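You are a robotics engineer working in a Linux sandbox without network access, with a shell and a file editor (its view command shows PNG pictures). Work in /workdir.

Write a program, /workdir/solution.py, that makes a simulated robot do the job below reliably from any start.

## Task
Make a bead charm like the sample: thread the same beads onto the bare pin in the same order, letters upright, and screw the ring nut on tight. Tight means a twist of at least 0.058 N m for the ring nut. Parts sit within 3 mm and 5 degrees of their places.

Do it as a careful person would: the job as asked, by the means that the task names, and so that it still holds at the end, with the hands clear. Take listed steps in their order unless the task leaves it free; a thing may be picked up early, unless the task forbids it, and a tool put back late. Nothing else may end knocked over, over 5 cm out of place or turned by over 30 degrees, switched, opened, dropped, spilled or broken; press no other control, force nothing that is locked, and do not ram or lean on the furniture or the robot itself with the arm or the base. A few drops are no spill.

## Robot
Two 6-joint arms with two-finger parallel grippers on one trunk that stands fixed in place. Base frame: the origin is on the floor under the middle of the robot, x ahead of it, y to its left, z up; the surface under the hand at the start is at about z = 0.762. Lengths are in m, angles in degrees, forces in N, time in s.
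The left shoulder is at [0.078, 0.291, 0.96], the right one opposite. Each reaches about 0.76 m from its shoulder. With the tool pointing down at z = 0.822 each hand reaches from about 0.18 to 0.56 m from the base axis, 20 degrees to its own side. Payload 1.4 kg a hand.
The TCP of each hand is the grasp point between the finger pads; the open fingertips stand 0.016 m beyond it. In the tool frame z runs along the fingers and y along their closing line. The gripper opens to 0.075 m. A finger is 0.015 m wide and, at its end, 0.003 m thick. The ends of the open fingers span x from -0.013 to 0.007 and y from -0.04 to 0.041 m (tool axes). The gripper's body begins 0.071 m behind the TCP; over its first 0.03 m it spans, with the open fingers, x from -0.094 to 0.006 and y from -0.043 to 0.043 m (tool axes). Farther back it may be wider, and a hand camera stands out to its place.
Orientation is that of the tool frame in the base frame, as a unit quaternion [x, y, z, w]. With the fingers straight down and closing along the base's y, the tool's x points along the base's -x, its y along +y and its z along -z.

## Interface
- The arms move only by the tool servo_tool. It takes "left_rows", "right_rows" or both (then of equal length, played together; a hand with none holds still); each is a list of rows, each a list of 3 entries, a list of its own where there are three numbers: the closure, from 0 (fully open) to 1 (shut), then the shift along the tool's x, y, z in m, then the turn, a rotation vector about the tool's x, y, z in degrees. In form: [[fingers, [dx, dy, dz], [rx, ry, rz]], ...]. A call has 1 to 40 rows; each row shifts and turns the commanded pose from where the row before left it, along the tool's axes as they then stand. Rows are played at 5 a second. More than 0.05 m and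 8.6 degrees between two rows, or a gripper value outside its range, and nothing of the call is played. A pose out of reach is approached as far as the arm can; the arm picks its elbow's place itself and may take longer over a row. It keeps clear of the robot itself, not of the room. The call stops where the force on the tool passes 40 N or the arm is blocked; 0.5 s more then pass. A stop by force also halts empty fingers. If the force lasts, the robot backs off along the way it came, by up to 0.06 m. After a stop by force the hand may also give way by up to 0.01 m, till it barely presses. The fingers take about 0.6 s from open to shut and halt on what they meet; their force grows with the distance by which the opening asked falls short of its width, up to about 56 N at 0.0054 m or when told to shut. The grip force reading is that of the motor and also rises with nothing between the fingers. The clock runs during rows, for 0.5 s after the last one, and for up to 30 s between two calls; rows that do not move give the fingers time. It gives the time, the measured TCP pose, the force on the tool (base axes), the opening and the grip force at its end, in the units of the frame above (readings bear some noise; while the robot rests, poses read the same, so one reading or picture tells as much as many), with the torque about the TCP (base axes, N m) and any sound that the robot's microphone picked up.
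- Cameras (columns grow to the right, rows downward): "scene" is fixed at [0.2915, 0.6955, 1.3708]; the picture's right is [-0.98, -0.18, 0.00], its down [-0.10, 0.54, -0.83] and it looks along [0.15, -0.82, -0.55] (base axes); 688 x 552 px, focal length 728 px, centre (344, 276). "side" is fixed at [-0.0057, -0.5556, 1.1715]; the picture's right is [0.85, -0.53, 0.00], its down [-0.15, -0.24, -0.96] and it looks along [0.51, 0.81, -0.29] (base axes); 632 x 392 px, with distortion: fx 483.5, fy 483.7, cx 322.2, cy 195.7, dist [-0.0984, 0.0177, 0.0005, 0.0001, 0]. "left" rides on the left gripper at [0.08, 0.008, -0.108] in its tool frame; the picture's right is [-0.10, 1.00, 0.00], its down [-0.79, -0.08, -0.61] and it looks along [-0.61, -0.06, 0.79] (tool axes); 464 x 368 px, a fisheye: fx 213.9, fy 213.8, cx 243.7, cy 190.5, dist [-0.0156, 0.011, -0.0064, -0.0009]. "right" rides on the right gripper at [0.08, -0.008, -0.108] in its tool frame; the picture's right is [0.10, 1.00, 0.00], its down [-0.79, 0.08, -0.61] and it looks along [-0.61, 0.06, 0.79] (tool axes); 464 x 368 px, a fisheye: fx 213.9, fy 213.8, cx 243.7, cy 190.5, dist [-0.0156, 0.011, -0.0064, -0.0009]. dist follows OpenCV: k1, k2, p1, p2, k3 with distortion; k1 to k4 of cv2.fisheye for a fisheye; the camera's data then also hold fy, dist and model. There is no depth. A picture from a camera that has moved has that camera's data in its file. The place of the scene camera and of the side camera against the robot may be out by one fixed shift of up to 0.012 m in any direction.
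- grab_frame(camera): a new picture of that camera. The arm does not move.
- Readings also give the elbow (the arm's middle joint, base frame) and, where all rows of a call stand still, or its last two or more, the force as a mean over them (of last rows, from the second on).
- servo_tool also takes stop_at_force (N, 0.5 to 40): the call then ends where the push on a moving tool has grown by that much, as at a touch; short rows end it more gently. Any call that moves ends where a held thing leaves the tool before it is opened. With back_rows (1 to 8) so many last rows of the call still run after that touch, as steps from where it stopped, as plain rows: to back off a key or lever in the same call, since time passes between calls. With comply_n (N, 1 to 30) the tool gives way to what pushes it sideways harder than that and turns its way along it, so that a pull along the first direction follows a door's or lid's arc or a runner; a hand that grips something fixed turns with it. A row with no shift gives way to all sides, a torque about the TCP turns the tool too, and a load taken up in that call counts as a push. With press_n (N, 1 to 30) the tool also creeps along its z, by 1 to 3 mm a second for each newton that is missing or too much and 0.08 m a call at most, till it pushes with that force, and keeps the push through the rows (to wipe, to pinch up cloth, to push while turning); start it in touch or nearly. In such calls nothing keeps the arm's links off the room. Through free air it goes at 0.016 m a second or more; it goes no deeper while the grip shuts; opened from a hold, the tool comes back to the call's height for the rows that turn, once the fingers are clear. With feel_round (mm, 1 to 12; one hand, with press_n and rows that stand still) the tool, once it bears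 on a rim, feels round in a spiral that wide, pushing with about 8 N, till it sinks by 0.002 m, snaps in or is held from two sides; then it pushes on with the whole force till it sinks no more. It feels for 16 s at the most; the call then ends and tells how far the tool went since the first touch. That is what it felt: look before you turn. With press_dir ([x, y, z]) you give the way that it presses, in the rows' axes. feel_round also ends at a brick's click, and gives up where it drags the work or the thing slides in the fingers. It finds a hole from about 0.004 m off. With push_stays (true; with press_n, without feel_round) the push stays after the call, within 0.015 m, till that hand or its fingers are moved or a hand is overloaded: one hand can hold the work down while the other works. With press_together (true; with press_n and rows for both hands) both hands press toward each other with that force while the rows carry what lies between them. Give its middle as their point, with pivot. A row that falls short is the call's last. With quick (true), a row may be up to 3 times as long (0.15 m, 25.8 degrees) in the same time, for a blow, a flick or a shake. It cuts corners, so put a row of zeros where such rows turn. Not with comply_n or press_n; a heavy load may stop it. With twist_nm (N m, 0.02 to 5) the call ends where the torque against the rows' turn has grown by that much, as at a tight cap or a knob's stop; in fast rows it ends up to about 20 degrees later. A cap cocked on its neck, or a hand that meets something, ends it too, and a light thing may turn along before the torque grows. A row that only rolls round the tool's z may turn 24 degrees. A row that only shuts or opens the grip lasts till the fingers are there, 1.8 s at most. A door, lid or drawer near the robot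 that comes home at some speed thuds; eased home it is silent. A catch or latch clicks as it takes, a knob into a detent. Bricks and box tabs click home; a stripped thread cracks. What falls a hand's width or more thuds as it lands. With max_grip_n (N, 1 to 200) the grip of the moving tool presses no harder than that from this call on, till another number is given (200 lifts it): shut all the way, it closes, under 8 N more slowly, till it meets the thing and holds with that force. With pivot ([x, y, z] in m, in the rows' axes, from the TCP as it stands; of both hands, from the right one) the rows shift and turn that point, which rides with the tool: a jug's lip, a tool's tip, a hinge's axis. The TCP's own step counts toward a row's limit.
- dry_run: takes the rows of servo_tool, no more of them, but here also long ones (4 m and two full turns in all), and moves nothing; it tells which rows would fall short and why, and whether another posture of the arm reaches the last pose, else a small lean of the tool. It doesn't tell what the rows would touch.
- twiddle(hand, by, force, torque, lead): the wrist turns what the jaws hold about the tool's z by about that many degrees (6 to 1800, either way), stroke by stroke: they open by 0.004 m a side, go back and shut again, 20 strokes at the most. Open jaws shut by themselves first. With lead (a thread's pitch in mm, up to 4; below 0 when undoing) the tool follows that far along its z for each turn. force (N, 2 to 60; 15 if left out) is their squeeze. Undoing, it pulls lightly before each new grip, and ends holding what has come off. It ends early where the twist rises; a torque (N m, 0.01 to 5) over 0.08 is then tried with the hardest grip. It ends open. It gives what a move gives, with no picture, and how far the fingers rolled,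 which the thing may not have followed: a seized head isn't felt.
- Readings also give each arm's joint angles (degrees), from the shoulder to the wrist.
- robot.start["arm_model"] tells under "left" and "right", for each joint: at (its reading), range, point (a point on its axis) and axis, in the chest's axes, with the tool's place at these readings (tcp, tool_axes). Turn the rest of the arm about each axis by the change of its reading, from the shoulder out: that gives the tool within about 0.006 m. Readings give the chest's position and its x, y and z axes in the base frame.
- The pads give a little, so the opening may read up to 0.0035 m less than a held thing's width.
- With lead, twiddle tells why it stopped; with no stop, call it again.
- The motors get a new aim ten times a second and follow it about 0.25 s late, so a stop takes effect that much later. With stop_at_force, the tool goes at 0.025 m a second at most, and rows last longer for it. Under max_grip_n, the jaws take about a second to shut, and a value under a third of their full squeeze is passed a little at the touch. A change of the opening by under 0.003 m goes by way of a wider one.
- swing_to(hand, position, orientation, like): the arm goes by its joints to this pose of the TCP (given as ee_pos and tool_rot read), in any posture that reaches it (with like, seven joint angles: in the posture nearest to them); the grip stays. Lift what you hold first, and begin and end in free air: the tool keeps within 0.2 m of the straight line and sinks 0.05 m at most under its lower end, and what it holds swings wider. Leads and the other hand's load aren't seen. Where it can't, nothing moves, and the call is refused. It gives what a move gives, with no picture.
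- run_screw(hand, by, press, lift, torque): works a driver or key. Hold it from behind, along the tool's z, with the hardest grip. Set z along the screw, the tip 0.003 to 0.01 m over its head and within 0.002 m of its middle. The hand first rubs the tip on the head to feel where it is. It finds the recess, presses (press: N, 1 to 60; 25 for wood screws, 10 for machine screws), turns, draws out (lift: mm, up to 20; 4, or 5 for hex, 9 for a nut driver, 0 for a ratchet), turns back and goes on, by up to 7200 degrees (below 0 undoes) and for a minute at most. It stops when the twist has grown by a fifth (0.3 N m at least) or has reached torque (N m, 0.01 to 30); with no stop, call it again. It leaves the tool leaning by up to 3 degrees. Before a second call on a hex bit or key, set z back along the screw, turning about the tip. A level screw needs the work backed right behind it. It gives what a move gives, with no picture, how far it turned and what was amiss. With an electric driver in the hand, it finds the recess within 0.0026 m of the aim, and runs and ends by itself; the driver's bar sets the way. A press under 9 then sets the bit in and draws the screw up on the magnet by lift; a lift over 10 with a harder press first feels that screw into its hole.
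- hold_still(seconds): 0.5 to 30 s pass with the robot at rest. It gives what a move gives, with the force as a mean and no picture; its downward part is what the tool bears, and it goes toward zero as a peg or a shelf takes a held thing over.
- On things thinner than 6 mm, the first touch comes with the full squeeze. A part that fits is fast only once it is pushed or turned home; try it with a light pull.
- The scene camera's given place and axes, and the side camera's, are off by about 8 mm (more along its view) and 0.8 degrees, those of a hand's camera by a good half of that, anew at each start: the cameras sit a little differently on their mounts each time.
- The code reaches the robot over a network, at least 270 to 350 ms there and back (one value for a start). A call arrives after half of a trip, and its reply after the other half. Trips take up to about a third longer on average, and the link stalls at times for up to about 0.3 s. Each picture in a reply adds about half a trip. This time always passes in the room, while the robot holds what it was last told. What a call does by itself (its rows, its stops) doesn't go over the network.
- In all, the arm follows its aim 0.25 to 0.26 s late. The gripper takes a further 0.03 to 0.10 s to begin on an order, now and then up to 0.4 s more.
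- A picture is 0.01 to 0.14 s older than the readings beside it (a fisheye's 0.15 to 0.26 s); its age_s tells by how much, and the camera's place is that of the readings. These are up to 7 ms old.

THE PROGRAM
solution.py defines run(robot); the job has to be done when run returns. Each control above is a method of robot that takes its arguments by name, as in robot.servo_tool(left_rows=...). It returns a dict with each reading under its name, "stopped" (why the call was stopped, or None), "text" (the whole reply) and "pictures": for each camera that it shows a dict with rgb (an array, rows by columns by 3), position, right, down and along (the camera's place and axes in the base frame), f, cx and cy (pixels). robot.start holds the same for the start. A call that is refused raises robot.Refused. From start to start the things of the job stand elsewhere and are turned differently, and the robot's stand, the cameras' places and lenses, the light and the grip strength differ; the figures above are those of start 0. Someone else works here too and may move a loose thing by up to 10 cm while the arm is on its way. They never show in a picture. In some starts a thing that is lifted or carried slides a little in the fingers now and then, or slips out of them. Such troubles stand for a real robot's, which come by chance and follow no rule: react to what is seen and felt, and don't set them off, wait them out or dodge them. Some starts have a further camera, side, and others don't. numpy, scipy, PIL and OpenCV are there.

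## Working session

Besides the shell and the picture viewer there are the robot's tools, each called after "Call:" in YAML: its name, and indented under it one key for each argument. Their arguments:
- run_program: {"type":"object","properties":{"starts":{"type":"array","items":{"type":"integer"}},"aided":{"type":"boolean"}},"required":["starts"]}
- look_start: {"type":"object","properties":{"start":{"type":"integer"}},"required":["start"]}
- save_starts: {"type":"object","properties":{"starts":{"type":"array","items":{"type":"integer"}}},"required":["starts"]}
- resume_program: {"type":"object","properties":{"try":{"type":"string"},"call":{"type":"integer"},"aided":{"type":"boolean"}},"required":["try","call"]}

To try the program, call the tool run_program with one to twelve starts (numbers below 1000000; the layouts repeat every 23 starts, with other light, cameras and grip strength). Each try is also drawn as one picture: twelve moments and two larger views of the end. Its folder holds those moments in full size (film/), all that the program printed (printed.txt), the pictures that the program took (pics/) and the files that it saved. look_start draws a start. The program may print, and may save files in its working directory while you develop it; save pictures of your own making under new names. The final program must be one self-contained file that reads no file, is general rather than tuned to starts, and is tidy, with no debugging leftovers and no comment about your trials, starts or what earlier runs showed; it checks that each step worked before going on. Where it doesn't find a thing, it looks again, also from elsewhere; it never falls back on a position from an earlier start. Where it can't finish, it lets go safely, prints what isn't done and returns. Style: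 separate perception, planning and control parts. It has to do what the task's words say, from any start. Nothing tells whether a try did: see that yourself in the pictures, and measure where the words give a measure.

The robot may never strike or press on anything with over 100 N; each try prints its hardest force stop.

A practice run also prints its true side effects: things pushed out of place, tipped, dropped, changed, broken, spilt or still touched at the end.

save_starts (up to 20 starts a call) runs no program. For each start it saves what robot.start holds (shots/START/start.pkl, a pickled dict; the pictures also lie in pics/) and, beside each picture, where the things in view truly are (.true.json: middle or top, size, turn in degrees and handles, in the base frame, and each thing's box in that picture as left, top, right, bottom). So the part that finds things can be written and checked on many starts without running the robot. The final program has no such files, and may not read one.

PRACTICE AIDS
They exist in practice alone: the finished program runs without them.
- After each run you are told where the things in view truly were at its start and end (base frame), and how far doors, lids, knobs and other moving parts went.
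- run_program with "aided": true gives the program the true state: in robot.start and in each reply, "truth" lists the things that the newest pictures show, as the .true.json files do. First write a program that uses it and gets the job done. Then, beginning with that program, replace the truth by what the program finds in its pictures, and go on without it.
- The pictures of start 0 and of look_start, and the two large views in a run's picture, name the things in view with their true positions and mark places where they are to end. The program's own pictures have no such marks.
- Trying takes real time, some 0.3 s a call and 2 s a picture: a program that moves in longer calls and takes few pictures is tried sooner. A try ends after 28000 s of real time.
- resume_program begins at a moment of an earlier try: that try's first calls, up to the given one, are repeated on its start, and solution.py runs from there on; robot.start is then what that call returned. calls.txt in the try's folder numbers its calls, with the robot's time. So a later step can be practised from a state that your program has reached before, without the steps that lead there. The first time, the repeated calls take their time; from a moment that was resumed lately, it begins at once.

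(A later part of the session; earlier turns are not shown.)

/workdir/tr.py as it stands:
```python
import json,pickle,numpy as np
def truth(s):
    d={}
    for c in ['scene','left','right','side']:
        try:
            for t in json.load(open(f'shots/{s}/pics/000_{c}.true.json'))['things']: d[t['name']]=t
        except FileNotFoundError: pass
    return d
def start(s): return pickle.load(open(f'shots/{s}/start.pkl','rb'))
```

View /workdir/v/z.png

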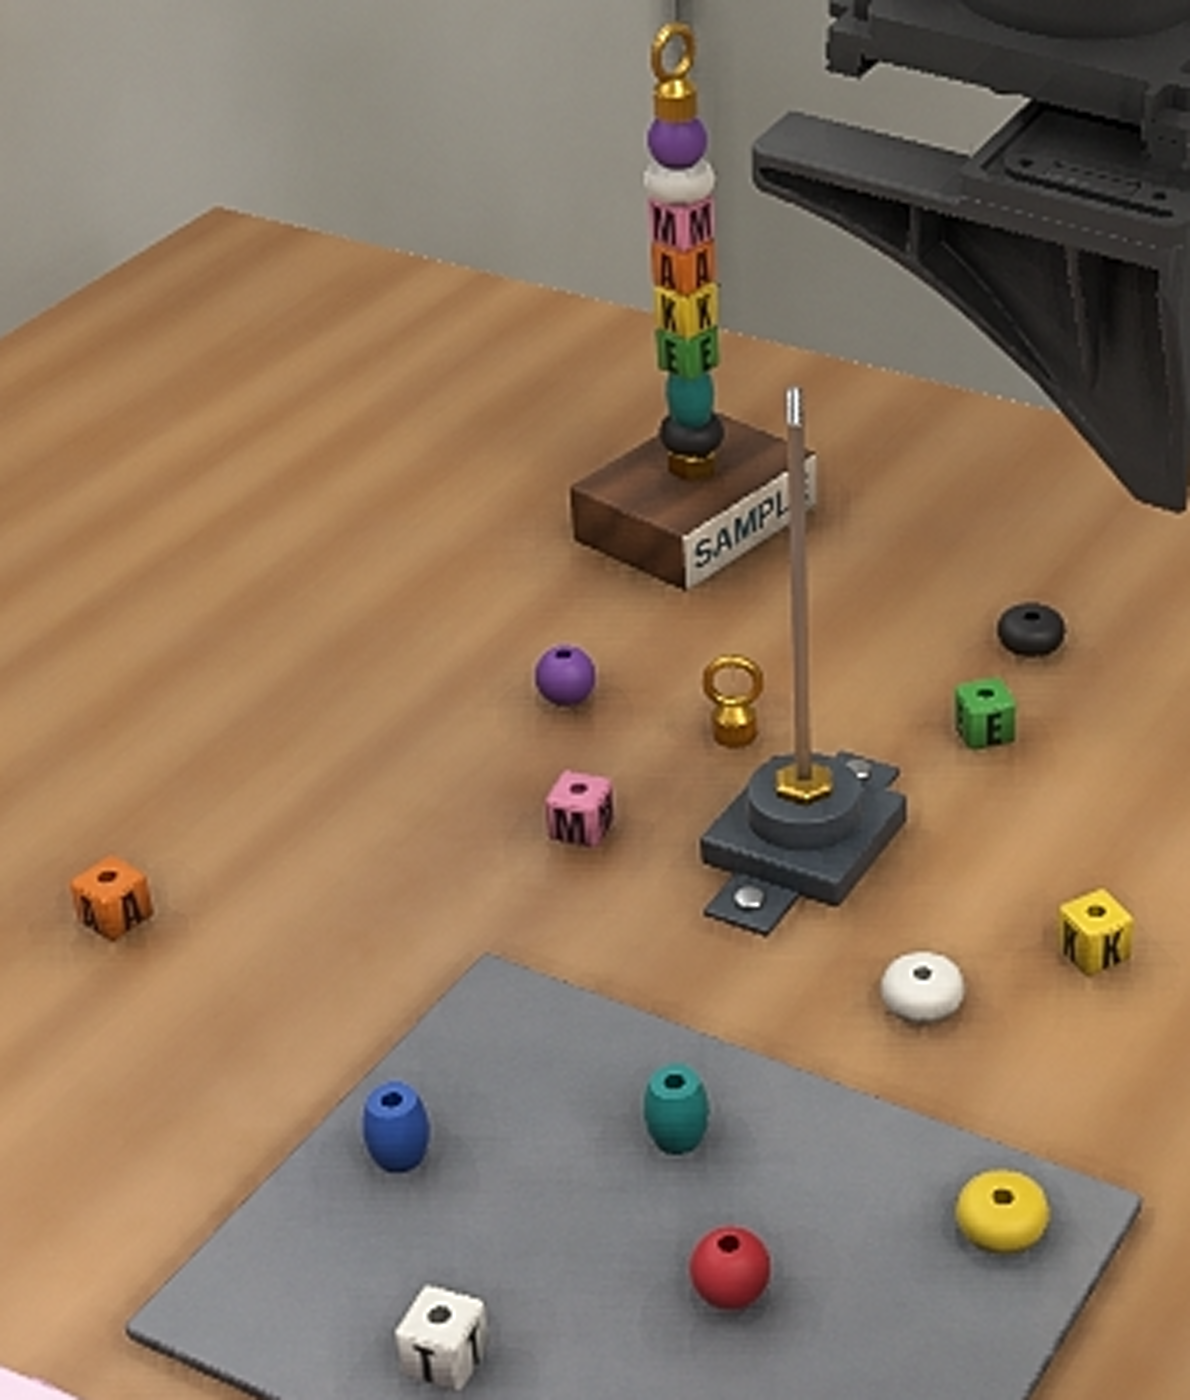

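View /workdir/v/h.png

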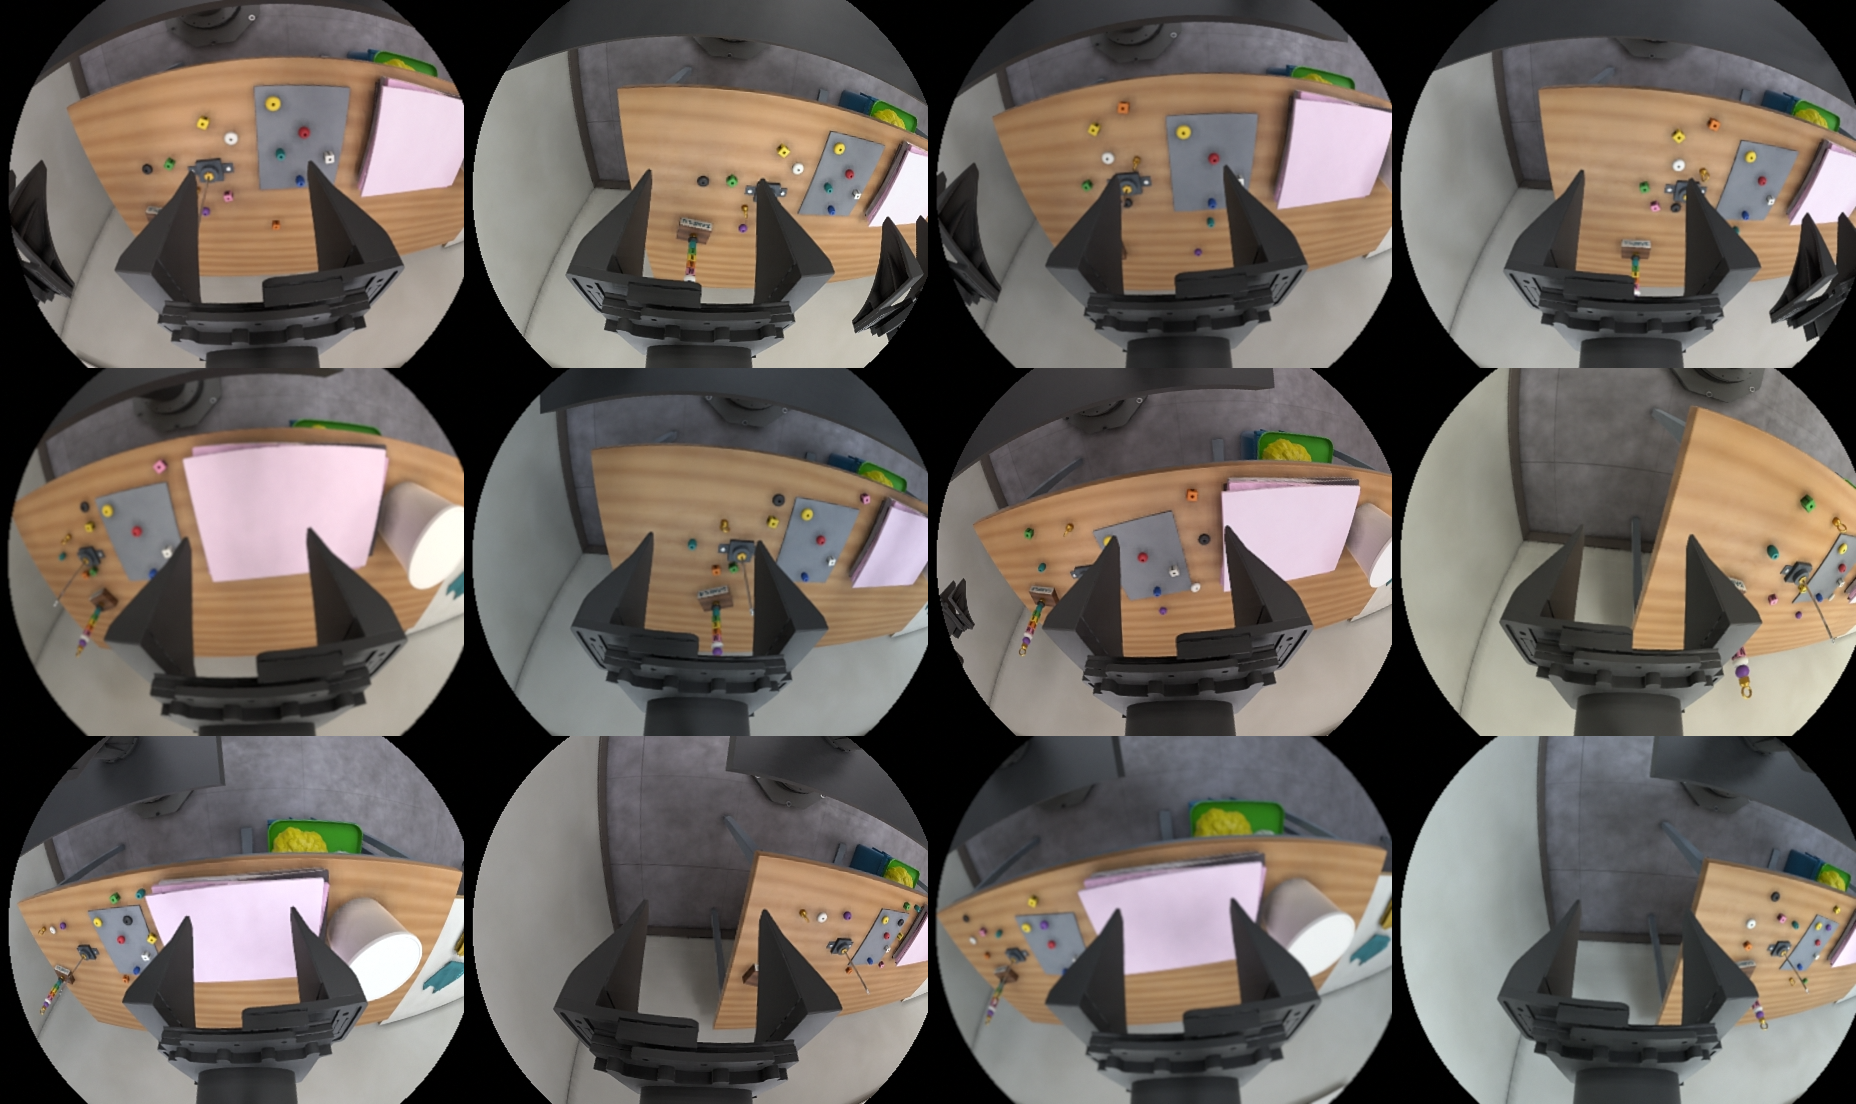

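```bash
cd /workdir; cat > kin0.py <<'E'
from tr import *
from scipy.spatial.transform import Rotation as Ro
np.set_printoptions(precision=4,suppress=True,linewidth=160)
def zero(m):
    P=np.array(m['point']);A=np.array(m['axis']);tcp=np.array(m['tcp']);R=np.array(m['tool_axes']).T
    for j in range(7):
        if not A[j].any(): continue
        a=A[j]/np.linalg.norm(A[j]);Q=Ro.from_rotvec(-a*np.radians(m['at'][j])).as_matrix();p=P[j].copy()
        P[j+1:]=(P[j+1:]-p)@Q.T+p;A[j+1:]=A[j+1:]@Q.T;tcp=Q@(tcp-p)+p;R=Q@R
    return P,A,tcp,R
if __name__=='__main__':
  for s in [0,4,11]:
    st=start(s)
    print(st['chest position'],st['chest axes'])
    for h in ['left','right']:
        P,A,tcp,R=zero(st['arm_model'][h]); print(s,h,st[h+'_joint angles'],st[h+'_tool_rot']); 
        if s!=11: print(np.c_[P,A]);
        print(tcp,R.ravel())
E
python3 kin0.py; python3 -c "
from tr import *
for s in range(40):
    d=truth(s)
    print(s,[(n,d[n]['centre'],d[n]['tilt'],d[n]['yaw'],d[n]['foot_top_z']) for n in d if d[n]['tilt']], list(start(s)['pictures'])[3:],start(s)['chest position'][2])
"
```

```text
[0.0, 0.0001, 0.96] [[1.0, -0.0002, 0.0], [0.0002, 1.0, 0.0], [0.0, 0.0, 1.0]]
0 left [27.5, 10.3, 0.0, 83.6, 85.7, 90.6, 27.2] [0.003, 1.0, 0.004, 0.005]
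[[ 0.06    0.3    -0.0409  0.      0.     -1.    ]
 [ 0.0799  0.3     0.     -0.      1.      0.    ]
 [ 0.0799  0.3     0.      0.      0.      0.    ]
 [ 0.08    0.3     0.264  -0.      1.      0.    ]
 [ 0.02    0.3     0.509  -0.      1.      0.    ]
 [-0.0195  0.3     0.583  -1.     -0.     -0.    ]
 [ 0.02    0.2647  0.5829 -0.0001  1.     -0.0001]]
[0.064  0.1337 0.5829] [ 1.      0.      0.0001  0.0001  0.0001 -1.     -0.      1.      0.0001]
0 right [41.9, 13.0, 0.0, 80.1, 86.1, 89.4, 41.7] [-0.002, 1.0, 0.009, 0.002]
[[ 0.06   -0.3    -0.0409  0.      0.      1.    ]
 [ 0.08   -0.3    -0.      0.      1.      0.    ]
 [ 0.08   -0.3    -0.      0.      0.      0.    ]
 [ 0.08   -0.3     0.264   0.      1.     -0.    ]
 [ 0.0199 -0.3     0.509   0.      1.      0.    ]
 [-0.0196 -0.3     0.5831  1.     -0.     -0.    ]
 [ 0.0199 -0.2647  0.5831 -0.0001  1.0001 -0.    ]]
[ 0.0639 -0.1337  0.5831] [ 1.     -0.     -0.0001  0.     -0.      1.0001  0.     -1.     -0.    ]
[-0.0001, -0.0002, 0.96] [[1.0, 0.0, 0.0], [0.0, 1.0, 0.0], [0.0, 0.0, 1.0]]
4 left [12.6, 9.0, 0.0, 85.1, 85.4, 90.7, 12.6] [0.0, 1.0, 0.005, 0.005]
[[ 0.06    0.3    -0.0409  0.      0.     -1.    ]
 [ 0.08    0.3     0.     -0.      1.      0.    ]
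 [ 0.08    0.3     0.      0.      0.      0.    ]
 [ 0.0799  0.2999  0.2639 -0.      1.      0.    ]
 [ 0.0199  0.3     0.5089 -0.      1.      0.    ]
 [-0.0196  0.3001  0.583  -1.     -0.     -0.    ]
 [ 0.0199  0.2648  0.5829 -0.0001  1.      0.    ]]
[0.0638 0.1338 0.583 ] [ 1.     -0.0001  0.0001  0.0001 -0.     -1.      0.0001  1.     -0.    ]
4 right [0.3, 26.6, 0.0, 93.2, 59.1, 89.3, -0.5] [-0.008, 1.0, 0.006, 0.01]
[[ 0.06   -0.3    -0.0409  0.      0.      1.    ]
 [ 0.08   -0.3     0.      0.      1.      0.    ]
 [ 0.08   -0.3     0.      0.      0.      0.    ]
 [ 0.08   -0.2999  0.2639  0.      1.     -0.    ]
 [ 0.0199 -0.3     0.509   0.      1.     -0.    ]
 [-0.0196 -0.3     0.583   1.     -0.      0.    ]
 [ 0.0199 -0.2647  0.583  -0.0001  1.      0.    ]]
[ 0.0639 -0.1338  0.5831] [ 1.     -0.0001 -0.0001 -0.      0.0001  1.     -0.     -1.      0.    ]
[-0.0002, -0.0, 0.96] [[1.0, 0.0, 0.0], [0.0, 1.0, 0.0], [0.0, 0.0, 1.0]]
11 left [-32.4, 5.2, 0.0, 90.3, 84.2, 91.3, -32.4] [-0.001, 1.0, 0.011, -0.003]
[0.0641 0.1338 0.5829] [ 1.     -0.0001  0.0001  0.0001  0.0001 -1.      0.0002  1.     -0.    ]
11 right [-33.4, 5.1, 0.0, 89.7, 84.5, 90.8, -33.3] [0.001, 1.0, -0.009, 0.001]
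[ 0.064  -0.1337  0.583 ] [ 1.      0.0002  0.0001 -0.0001  0.0001  1.      0.0001 -1.      0.0001]
0 [] ['side'] 0.96
1 [] ['side'] 0.96
2 [] ['side'] 0.9598
3 [] ['side'] 0.9598
4 [] ['side'] 0.96
5 [('orange letter bead', [0.458, 0.058, 0.774], 20, 110.0, [0.762, 0.785])] ['side'] 0.96
6 [] ['side'] 0.9601
7 [] ['side'] 0.96
8 [('black disc bead', [0.416, 0.115, 0.772], 35, 154.0, [0.757, 0.787])] ['side'] 0.9601
9 [('yellow letter bead', [0.552, 0.113, 0.771], 90, -72.0, [0.762, 0.78]), ('white disc bead', [0.588, 0.312, 0.771], 24, 50.0, [0.758, 0.784])] ['side'] 0.9601
10 [] ['side'] 0.96
11 [('yellow letter bead', [0.458, 0.222, 0.775], 22, 130.0, [0.762, 0.788]), ('orange letter bead', [0.618, 0.062, 0.771], 90, 70.0, [0.762, 0.78])] ['side'] 0.96
12 [('orange letter bead', [0.52, 0.364, 0.775], 20, 38.0, [0.762, 0.787])] ['side'] 0.9599
13 [('orange letter bead', [0.542, 0.044, 0.774], 22, 72.0, [0.762, 0.787])] ['side'] 0.96
14 [] ['side'] 0.9601
15 [('green letter bead', [0.446, 0.064, 0.774], 19, -160.0, [0.762, 0.786]), ('white disc bead', [0.52, 0.37, 0.772], 35, -113.0, [0.758, 0.786])] ['side'] 0.9598
16 [] ['side'] 0.9602
17 [] ['side'] 0.9602
18 [] ['side'] 0.96
19 [('pink letter bead', [0.476, -0.058, 0.773], 15, 85.0, [0.762, 0.784])] ['side'] 0.96
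20 [] ['side'] 0.96
21 [] ['side'] 0.96
22 [('pink letter bead', [0.363, 0.333, 0.771], 90, 79.0, [0.762, 0.78])] ['side'] 0.9601
23 [] ['side'] 0.9601
24 [] ['side'] 0.9601
25 [] ['side'] 0.9598
26 [] ['side'] 0.9601
27 [] ['side'] 0.96
28 [('orange letter bead', [0.458, 0.058, 0.774], 20, 110.0, [0.762, 0.785])] ['side'] 0.9601
29 [] ['side'] 0.9599
30 [] ['side'] 0.9601
31 [('black disc bead', [0.416, 0.115, 0.772], 35, 154.0, [0.757, 0.787])] ['side'] 0.9601
32 [('yellow letter bead', [0.552, 0.113, 0.771], 90, -72.0, [0.762, 0.78]), ('white disc bead', [0.588, 0.312, 0.771], 24, 50.0, [0.758, 0.784])] ['side'] 0.9601
33 [] ['side'] 0.9599
34 [('yellow letter bead', [0.458, 0.222, 0.775], 22, 130.0, [0.762, 0.788]), ('orange letter bead', [0.618, 0.062, 0.771], 90, 70.0, [0.762, 0.78])] ['side'] 0.9599
35 [('orange letter bead', [0.52, 0.364, 0.775], 20, 38.0, [0.762, 0.787])] ['side'] 0.9599
36 [('orange letter bead', [0.542, 0.044, 0.774], 22, 72.0, [0.762, 0.787])] ['side'] 0.9601
37 [] ['side'] 0.9601
38 [('green letter bead', [0.446, 0.064, 0.774], 19, -160.0, [0.762, 0.786]), ('white disc bead', [0.52, 0.37, 0.772], 35, -113.0, [0.758, 0.786])] ['side'] 0.9599
39 [] ['side'] 0.9599
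```

```bash
cd /workdir; cat > kin.py <<'E'
from tr import *
from kin0 import zero
from scipy.spatial.transform import Rotation as Ro
np.set_printoptions(precision=4,suppress=True,linewidth=160)
def rot(a,deg):
    return Ro.from_rotvec(np.asarray(a,float)*np.radians(deg)).as_matrix()
def tool(az,tilt,roll=0):
    "tool z leaning toward azimuth az by tilt from straight down, then rolled"
    D=np.diag([-1.,1,-1])
    return rot([0,0,1],az)@rot([0,1,0],-tilt)@D@rot([0,0,1],roll)
class Arm:
    def __init__(s,st,h):
        m=st['arm_model'][h]; s.P,s.A,s.t,s.R=zero(m); s.rng=np.array(m['range']); s.c=np.array(st['chest position']); s.sg=1 if h=='right' else -1
    def fk(s,q,pts=False):
        R=np.eye(3);t=np.zeros(3);out=[]
        for j in range(7):
            out.append(R@s.P[j]+t+s.c)
            if j==2: continue
            Q=rot(s.A[j],q[j]); t=R@(s.P[j]-Q@s.P[j])+t; R=R@Q
        if pts: return np.array(out)
        return R@s.t+t+s.c,R@s.R
    def ik(s,p,R):
        W=p-s.c-R@np.array([0.044,0,0.1662])
        b=s.P[0]; az=np.arctan2(W[1]-b[1],W[0]-b[0]); u=np.array([np.cos(az),np.sin(az),0]); v=np.array([-u[1],u[0],0])
        z=R[:,2]; zu,zv,zz=z@u,z@v,z[2]
        q6=np.degrees(np.arccos(s.sg*zv)); pit=np.arctan2(zu,zz)  # total pitch from up
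        if pit<0: pit+=2*np.pi
        r=(W-b)@u-0.02-0.074*np.sin(pit); h=W[2]-0.074*np.cos(pit)
        l1=0.264;l2=np.hypot(0.06,0.245);o=np.arctan2(0.06,0.245);d=np.hypot(r,h)
        c=(d*d-l1*l1-l2*l2)/(2*l1*l2)
        if c>1: return None,-(d-l1-l2)*1000
        e=np.arccos(c); q2=np.arctan2(r,h)-np.arctan2(l2*np.sin(e),l1+l2*np.cos(e)); q4=e+o; q5=pit-q2-q4
        q=np.array([s.sg*np.degrees(az),np.degrees(q2),0,np.degrees(q4),np.degrees(q5),q6,0])
        _,R0=s.fk(q); D=R0.T@R; a=np.degrees(np.arctan2(D[1,0],D[0,0])); q[6]=a*s.sg
        k=[0,1,3,4,5,6]
        return q,min(np.minimum(q-s.rng[:,0],s.rng[:,1]-q)[k].min(),(l1+l2-d)*1000)
if __name__=='__main__':
    st=start(0);A={h:Arm(st,h) for h in ['left','right']}
    for s in [0,4,11]:
      t=start(s)
      for h in A:
        p,R=A[h].fk(t[h+'_joint angles']); print(p,t[h+'_ee_pos'],A[h].ik(np.array(t[h+'_ee_pos']),Ro.from_quat(t[h+'_tool_rot']).as_matrix()),t[h+'_joint angles'])
    pins=[(0.46,0.055),(0.46,-0.095),(0.41,0.055),(0.46,0.005),(0.46,0.105),(0.51,0.005),(0.46,-0.045),(0.51,-0.045)]
    for p in pins:
        h='left' if p[1]>0 else 'right'; a=A[h]; az0=np.degrees(np.arctan2(p[1]-a.P[0][1],p[0]-0.06))
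        print(p,h,round(az0))
        for z in [0.96]:
          for tilt in [0,10,20,30,45,60,75,90]:
            ok=[d for d in range(-180,180,5) if a.ik(np.array([*p,z]),tool(az0+d,tilt))[1]>2]
            okr=[d for d in range(-180,180,5) if a.ik(np.array([*p,z]),tool(az0,tilt,d))[1]>2]
            print('   z',z,'tilt',tilt,'cone',ok[:1],ok[-1:],len(ok),'roll',okr[:1],okr[-1:],len(okr))
    for r in [0.2,0.3,0.4,0.45,0.5,0.55,0.6,0.65,0.7]:
        print(r,[t for t in range(-60,91,5) if A['left'].ik(np.array([0.06+r,0.3,0.778]),tool(0,t))[1]>3])
E
python3 kin.py
```

```text
[0.2984 0.1553 1.0222] [0.2983, 0.1554, 1.0224] (array([27.5326, 10.3875,  0.    , 83.4771, 85.8372, 90.6704, 27.1835]), np.float64(2.162771081827728)) [27.5, 10.3, 0.0, 83.6, 85.7, 90.6, 27.2]
[ 0.2609 -0.0779  1.0235] [0.2613, -0.0782, 1.0233] (array([41.8192, 12.9621,  0.    , 80.2061, 85.9746, 89.3825, 41.5947]), np.float64(2.0253752408115133)) [41.9, 13.0, 0.0, 80.1, 86.1, 89.4, 41.7]
[0.321  0.234  1.0223] [0.321, 0.234, 1.0224] (array([12.5929,  9.0634,  0.    , 85.0394, 85.4629, 90.6841, 12.5858]), np.float64(2.537087364120225)) [12.6, 9.0, 0.0, 85.1, 85.4, 90.7, 12.6]
[ 0.4012 -0.2964  0.8852] [0.401, -0.2962, 0.8851] (array([ 0.357 , 26.5252,  0.    , 93.368 , 58.9622, 89.3105, -0.5555]), np.float64(29.037837725226353)) [0.3, 26.6, 0.0, 93.2, 59.1, 89.3, -0.5]
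[0.2629 0.4612 1.0192] [0.2631, 0.4615, 1.0195] (array([-32.4637,   5.2083,   0.    ,  90.2365,  84.1699,  91.2484, -32.3595]), np.float64(3.830121009067483)) [-32.4, 5.2, 0.0, 90.3, 84.2, 91.3, -32.4]
[ 0.2615 -0.4644  1.0218] [0.2613, -0.4645, 1.0215] (array([-33.4273,   5.0914,   0.    ,  89.8213,  84.4243,  90.7982, -33.3196]), np.float64(3.5757177880328186)) [-33.4, 5.1, 0.0, 89.7, 84.5, 90.8, -33.3]
(0.46, 0.055) left -31
   z 0.96 tilt 0 cone [] [] 0 roll [] [] 0
   z 0.96 tilt 10 cone [] [] 0 roll [-120] [120] 42
   z 0.96 tilt 20 cone [-70] [70] 29 roll [-120] [120] 49
   z 0.96 tilt 30 cone [-75] [75] 31 roll [-120] [120] 49
   z 0.96 tilt 45 cone [-75] [75] 31 roll [-120] [120] 49
   z 0.96 tilt 60 cone [-75] [75] 31 roll [-115] [115] 47
   z 0.96 tilt 75 cone [-75] [75] 31 roll [-115] [115] 47
   z 0.96 tilt 90 cone [-65] [65] 27 roll [-105] [105] 43
(0.46, -0.095) right 27
   z 0.96 tilt 0 cone [-120] [120] 8 roll [-120] [120] 8
   z 0.96 tilt 10 cone [-70] [70] 29 roll [-120] [120] 49
   z 0.96 tilt 20 cone [-80] [80] 33 roll [-120] [120] 49
   z 0.96 tilt 30 cone [-80] [80] 33 roll [-120] [120] 49
   z 0.96 tilt 45 cone [-80] [80] 33 roll [-120] [120] 49
   z 0.96 tilt 60 cone [-75] [75] 31 roll [-115] [115] 47
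   z 0.96 tilt 75 cone [-75] [75] 31 roll [-115] [115] 47
   z 0.96 tilt 90 cone [-60] [60] 25 roll [-90] [90] 37
(0.41, 0.055) left -35
   z 0.96 tilt 0 cone [-120] [120] 20 roll [-120] [120] 20
   z 0.96 tilt 10 cone [-105] [105] 43 roll [-120] [120] 49
   z 0.96 tilt 20 cone [-90] [90] 37 roll [-120] [120] 49
   z 0.96 tilt 30 cone [-85] [85] 35 roll [-120] [120] 49
   z 0.96 tilt 45 cone [-80] [80] 33 roll [-120] [120] 49
   z 0.96 tilt 60 cone [-80] [80] 33 roll [-115] [120] 48
   z 0.96 tilt 75 cone [-75] [75] 31 roll [-115] [115] 47
   z 0.96 tilt 90 cone [-60] [60] 25 roll [-80] [80] 33
(0.46, 0.005) left -36
   z 0.96 tilt 0 cone [] [] 0 roll [] [] 0
   z 0.96 tilt 10 cone [] [] 0 roll [-120] [120] 20
   z 0.96 tilt 20 cone [-50] [50] 21 roll [-120] [120] 49
   z 0.96 tilt 30 cone [-65] [65] 27 roll [-120] [120] 49
   z 0.96 tilt 45 cone [-70] [70] 29 roll [-120] [120] 49
   z 0.96 tilt 60 cone [-75] [75] 31 roll [-115] [115] 47
   z 0.96 tilt 75 cone [-70] [70] 29 roll [-115] [115] 47
   z 0.96 tilt 90 cone [-65] [65] 27 roll [-115] [115] 47
(0.46, 0.105) left -26
   z 0.96 tilt 0 cone [-120] [120] 12 roll [-120] [120] 12
   z 0.96 tilt 10 cone [-80] [80] 33 roll [-120] [120] 49
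   z 0.96 tilt 20 cone [-85] [85] 35 roll [-120] [120] 49
   z 0.96 tilt 30 cone [-80] [80] 33 roll [-120] [120] 49
   z 0.96 tilt 45 cone [-80] [80] 33 roll [-120] [120] 49
   z 0.96 tilt 60 cone [-75] [75] 31 roll [-115] [115] 47
   z 0.96 tilt 75 cone [-75] [75] 31 roll [-115] [115] 47
   z 0.96 tilt 90 cone [-60] [60] 25 roll [-90] [90] 37
(0.51, 0.005) left -33
   z 0.96 tilt 0 cone [] [] 0 roll [] [] 0
   z 0.96 tilt 10 cone [] [] 0 roll [-120] [120] 2
   z 0.96 tilt 20 cone [] [] 0 roll [-120] [120] 26
   z 0.96 tilt 30 cone [-40] [40] 17 roll [-120] [120] 49
   z 0.96 tilt 45 cone [-60] [60] 25 roll [-115] [115] 47
   z 0.96 tilt 60 cone [-70] [70] 29 roll [-115] [115] 47
   z 0.96 tilt 75 cone [-70] [70] 29 roll [-115] [115] 47
   z 0.96 tilt 90 cone [-65] [65] 27 roll [-115] [115] 47
(0.46, -0.045) right 33
   z 0.96 tilt 0 cone [] [] 0 roll [] [] 0
   z 0.96 tilt 10 cone [] [] 0 roll [-120] [120] 36
   z 0.96 tilt 20 cone [-65] [65] 27 roll [-120] [120] 49
   z 0.96 tilt 30 cone [-75] [75] 31 roll [-120] [120] 49
   z 0.96 tilt 45 cone [-75] [75] 31 roll [-120] [120] 49
   z 0.96 tilt 60 cone [-75] [75] 31 roll [-115] [115] 47
   z 0.96 tilt 75 cone [-75] [75] 31 roll [-115] [115] 47
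   z 0.96 tilt 90 cone [-65] [65] 27 roll [-110] [110] 45
(0.51, -0.045) right 30
   z 0.96 tilt 0 cone [] [] 0 roll [] [] 0
   z 0.96 tilt 10 cone [] [] 0 roll [-120] [120] 12
   z 0.96 tilt 20 cone [] [] 0 roll [-120] [120] 42
   z 0.96 tilt 30 cone [-55] [55] 23 roll [-120] [120] 49
   z 0.96 tilt 45 cone [-70] [70] 29 roll [-120] [120] 49
   z 0.96 tilt 60 cone [-70] [70] 29 roll [-115] [115] 47
   z 0.96 tilt 75 cone [-70] [70] 29 roll [-115] [115] 47
   z 0.96 tilt 90 cone [-65] [65] 27 roll [-115] [115] 47
0.2 [-55, -50, -45, -40, -35, -30, -25, -20, -15, -10, -5, 0, 5, 10, 15, 20, 25, 30]
0.3 [-35, -30, -25, -20, -15, -10, -5, 0, 5, 10, 15, 20, 25, 30, 35, 40, 45, 50, 55]
0.4 [-15, -10, -5, 0, 5, 10, 15, 20, 25, 30, 35, 40, 45, 50, 55, 60, 65]
0.45 [-5, 0, 5, 10, 15, 20, 25, 30, 35, 40, 45, 50, 55, 60, 65, 70]
0.5 [5, 10, 15, 20, 25, 30, 35, 40, 45, 50, 55, 60, 65, 70, 75]
0.55 [20, 25, 30, 35, 40, 45, 50, 55, 60, 65, 70, 75, 80, 85]
0.6 [30, 35, 40, 45, 50, 55, 60, 65, 70, 75, 80, 85, 90]
0.65 [40, 45, 50, 55, 60, 65, 70, 75, 80, 85, 90]
0.7 [55, 60, 65, 70, 75, 80, 85, 90]
```

```bash
cd /workdir; cat > explib.py <<'E'
import numpy as np, pickle, time
from scipy.spatial.transform import Rotation as Ro
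np.set_printoptions(precision=4,suppress=True,linewidth=160)
def rot(a,deg): return Ro.from_rotvec(np.asarray(a,float)*np.radians(deg)).as_matrix()
def tool(az,tilt,roll=0): return rot([0,0,1],az)@rot([0,1,0],-tilt)@np.diag([-1.,1,-1])@rot([0,0,1],roll)
class X:
    def __init__(s,robot):
        s.r=robot; s.last=robot.start; s.log=[]; s.g={'left':0.,'right':0.}
        s.cmd={h:s.pose(h) for h in s.g}
    def pose(s,h): return np.array(s.last[h+'_ee_pos']),Ro.from_quat(s.last[h+'_tool_rot']).as_matrix()
    def rec(s,tag,r):
        if 'left_ee_pos' in r: s.last=r
        s.log.append((tag,r,{h:(c[0].copy(),c[1].copy()) for h,c in s.cmd.items()})); return r
    def rows(s,h,pts,g=None):
        if g is not None: s.g[h]=g
        out=[];p0,R0=s.cmd[h]
        for p,R in pts:
            out.append([s.g[h],(R0.T@(p-p0)).tolist(),np.degrees(Ro.from_matrix(R0.T@R).as_rotvec()).tolist()]);p0,R0=p,R
        s.cmd[h]=(p0,R0); return out
    def line(s,h,p,R=None,step=0.03,deg=8):
        p0,R0=s.cmd[h]; R=R0 if R is None else R; p=np.array(p,float); w=Ro.from_matrix(R0.T@R).as_rotvec()
        n=max(1,int(np.ceil(max(np.linalg.norm(p-p0)/step,np.degrees(np.linalg.norm(w))/deg))))
        return [(p0+(p-p0)*k/n,R0@Ro.from_rotvec(w*k/n).as_matrix()) for k in range(1,n+1)]
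    def play(s,h,pts,g=None,tag='move',show=True,**kw):
        for k in range(0,len(pts),40):
            r=s.rec(tag,s.r.servo_tool(**{h+'_rows':s.rows(h,pts[k:k+40],g)},**kw))
        if show: s.show(h,tag)
        return r
    def show(s,h,tag=''):
        r=s.last;q,Q=s.pose(h)
        print(tag,h,'t',r['t'],'pos',q,'err mm',np.round((q-s.cmd[h][0])*1e3,1),'deg',np.round(np.degrees(Ro.from_matrix(Q@s.cmd[h][1].T).as_rotvec()),1),'F',r[h+'_contact_force'],'T',r[h+'_torque'],'op',r[h+'_opening'],r[h+'_grasp_force'],r['stopped'] or '')
    def move(s,h,p,R=None,g=None,step=0.03,deg=8,tag='move',**kw): return s.play(h,s.line(h,p,R,step,deg),g,tag,**kw)
    def by(s,h,d,**kw): return s.move(h,s.cmd[h][0]+np.array(d),**kw)
    def snap(s,c,tag='snap'): return s.rec(tag,s.r.grab_frame(camera=c))
    def save(s): pickle.dump(s.log,open('log.pkl','wb'))
E
cat > e1.py <<'E'
def run(robot):
    x=X(robot); t0=time.time()
    try:
        r=x.by('left',[0,0,0]); print(r['text']); print(list(r),list(r['pictures']),time.time()-t0)
        x.by('left',[0,0,0]); x.by('left',[0,0,0])
        r=x.snap('left'); print(r['text']); print(list(r),time.time()-t0)
        x.move('right',[0.28,-0.3,1.0],tool(0,10))
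        x.move('left',[0.36,0.2,0.95],tool(-20,10)); x.snap('left')
        x.move('left',[0.40,0.22,0.88],tool(-10,10)); x.snap('left')
        x.move('left',[0.41,0.2,0.83],tool(-15,30)); x.snap('left'); x.snap('scene')
        x.move('left',[0.36,0.12,0.84],tool(-30,30)); x.snap('left')
        x.move('left',[0.36,0.12,0.84],tool(-30,0)); x.snap('left')
        x.move('left',[0.36,0.12,0.96],tool(-30,35)); x.snap('left')
        x.move('left',[0.44,0.067,0.975],tool(-30,35),g=0.7); x.snap('left'); x.snap('scene'); x.snap('side')
        for ax in range(3):
            for sg in [1,-1]:
                for k in range(5):
                    x.by('left',np.eye(3)[ax]*0.001*sg,tag='step%d %d'%(ax,sg))
        x.move('left',[0.44,0.067,0.975],tool(-60,35),g=1); x.snap('left')
        x.move('left',[0.44,0.067,0.975],tool(0,35),g=0); x.snap('left')
        print(time.time()-t0)
    finally: x.save()
E
cat explib.py e1.py > solution.py
```

```text
(no output)
```

Call:
run_program:
  starts: [0]
  aided: true

```text
start 0: the program ran to its end; ended at 60 s after 56 calls; force stops 0; side effects: none; picture: runs/003_start0/film.png
truly, at the start (base frame, m): black disc bead middle [0.441, -0.086, 0.768], turned 158.0 degrees; teal barrel bead middle [0.426, 0.196, 0.779], turned 16.0 degrees; green letter bead middle [0.432, -0.027, 0.771], turned -45.0 degrees; yellow letter bead middle [0.352, 0.063, 0.771], turned 57.0 degrees; orange letter bead middle [0.64, 0.189, 0.771], turned -10.0 degrees; pink letter bead middle [0.53, 0.083, 0.771], turned -170.0 degrees; white disc bead middle [0.391, 0.107, 0.768], turned 108.0 degrees; purple round bead middle [0.576, 0.02, 0.771], turned 86.0 degrees; ring nut middle [0.51, 0.013, 0.779], turned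 27.0 degrees; yellow disc bead middle [0.328, 0.185, 0.774], turned -91.0 degrees; red round bead middle [0.384, 0.24, 0.777], turned -92.0 degrees; charm pin middle [0.46, 0.055, 0.855], turned -90.0 degrees; bead board middle [0.411, 0.239, 0.765], turned -91.0 degrees; white letter bead middle [0.439, 0.294, 0.777], turned -83.0 degrees; blue barrel bead middle [0.494, 0.238, 0.779], turned -100.0 degrees; sample charm middle [0.593, -0.102, 0.866], turned -101.0 degrees
truly, at the end (base frame, m): black disc bead middle [0.441, -0.086, 0.768], turned 158.0 degrees; teal barrel bead middle [0.426, 0.196, 0.779], turned 16.0 degrees; green letter bead middle [0.432, -0.027, 0.771], turned -45.0 degrees; yellow letter bead middle [0.352, 0.063, 0.771], turned 57.0 degrees; orange letter bead middle [0.64, 0.189, 0.771], turned -10.0 degrees; pink letter bead middle [0.53, 0.083, 0.771], turned -170.0 degrees; white disc bead middle [0.391, 0.107, 0.768], turned 108.0 degrees; purple round bead middle [0.576, 0.02, 0.771], turned 86.0 degrees; ring nut middle [0.51, 0.013, 0.779], turned 27.0 degrees; charm pin middle [0.46, 0.055, 0.855], turned -90.0 degrees; yellow disc bead middle [0.328, 0.185, 0.774], turned -91.0 degrees; blue barrel bead middle [0.494, 0.238, 0.779], turned -100.0 degrees; red round bead middle [0.384, 0.24, 0.777], turned -92.0 degrees; bead board middle [0.411, 0.239, 0.765], turned -91.0 degrees; sample charm middle [0.593, -0.102, 0.866], turned -101.0 degrees; white letter bead middle [0.439, 0.294, 0.777], turned -83.0 degrees
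2.1 -2.3 -1.1] deg [-0.4 -0.1  0.1] F [1.7, -0.6, 1.1] T [-0.06, 0.03, -0.02] op 0.0221 0.0 
step1 -1 left t 40.5 pos [0.4416 0.0682 0.9738] err mm [ 1.6 -1.8 -1.2] deg [-0.4 -0.1 -0. ] F [1.3, -0.4, 0.6] T [-0.08, 0.01, 0.02] op 0.0221 0.0 
step1 -1 left t 41.6 pos [0.4414 0.0678 0.9739] err mm [ 1.4 -1.2 -1.1] deg [-0.4 -0.1 -0. ] F [0.7, -0.2, 0.4] T [-0.05, -0.02, -0.03] op 0.0221 0.1 
step1 -1 left t 42.6 pos [0.4409 0.0672 0.9739] err mm [ 0.9 -0.8 -1.1] deg [-0.4 -0.1 -0.1] F [0.1, 0.7, -1.2] T [-0.05, -0.02, -0.03] op 0.0221 0.0 
step1 -1 left t 43.7 pos [0.4407 0.0667 0.974 ] err mm [ 0.7 -0.3 -1. ] deg [-0.5 -0.1 -0.3] F [-0.7, 0.9, -0.8] T [-0.03, -0.03, -0.02] op 0.0221 0.0 
step2 1 left t 44.8 pos [0.4405 0.0662 0.9738] err mm [ 0.5 -0.8 -2.2] deg [-0.5 -0.1 -0.3] F [-1.3, 2.1, -1.7] T [-0.06, 0.01, -0.06] op 0.0221 0.1 
step2 1 left t 45.9 pos [0.44   0.0658 0.9742] err mm [ 0.  -1.2 -2.8] deg [-0.4  0.  -0.4] F [-2.1, 2.3, -1.7] T [-0.08, -0.07, -0.03] op 0.0221 0.1 
step2 1 left t 46.9 pos [0.44   0.0659 0.9753] err mm [ 0.  -1.1 -2.7] deg [-0.4  0.  -0.4] F [-2.1, 1.4, -2.2] T [-0.06, -0.05, -0.06] op 0.0221 0.1 
step2 1 left t 48.0 pos [0.4398 0.0659 0.9763] err mm [-0.2 -1.1 -2.7] deg [-0.4  0.  -0.4] F [-0.7, 1.4, -1.6] T [-0.06, -0.04, -0.03] op 0.0221 0.0 
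step2 1 left t 49.1 pos [0.4401 0.0659 0.9775] err mm [ 0.1 -1.1 -2.5] deg [-0.4  0.  -0.4] F [-1.8, 2.1, -2.7] T [-0.05, -0.09, -0.07] op 0.0221 0.1 
step2 -1 left t 50.2 pos [0.4402 0.0658 0.9774] err mm [ 0.2 -1.2 -1.6] deg [-0.5 -0.1 -0.3] F [-0.1, 1.0, -1.0] T [-0.05, 0.0, -0.07] op 0.0221 0.0 
step2 -1 left t 51.2 pos [0.4403 0.0659 0.9774] err mm [ 0.3 -1.1 -0.6] deg [-0.5 -0.1 -0.3] F [1.6, -1.1, 1.0] T [0.0, 0.0, -0.03] op 0.0221 0.0 
step2 -1 left t 52.2 pos [0.4402 0.066  0.9774] err mm [ 0.2 -1.   0.4] deg [-0.5 -0.1 -0.3] F [0.4, -0.4, -0.1] T [-0.05, 0.02, -0.02] op 0.0221 0.1 
step2 -1 left t 53.3 pos [0.4402 0.066  0.9772] err mm [ 0.2 -1.   1.2] deg [-0.4  0.  -0.4] F [0.7, -0.4, 1.4] T [0.0, 0.06, -0.02] op 0.0221 0.0 
step2 -1 left t 54.4 pos [0.4402 0.0661 0.9772] err mm [ 0.2 -0.9  2.2] deg [-0.4  0.  -0.4] F [0.9, -1.6, 1.7] T [0.03, 0.02, -0.03] op 0.0221 0.1 
move left t 56.1 pos [0.4397 0.0668 0.9759] err mm [-0.3 -0.2  0.9] deg [-0.3 -0.6  0.4] F [-4.6, 1.3, -2.7] T [0.01, -0.1, 0.08] op 0.0 42.9 
move left t 59.1 pos [0.4401 0.0672 0.9768] err mm [0.1 0.2 1.8] deg [-0.8 -0.3 -0.1] F [-5.9, 4.5, -2.8] T [-0.06, -0.05, -0.09] op 0.075 0.0 
74.95618104934692
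```

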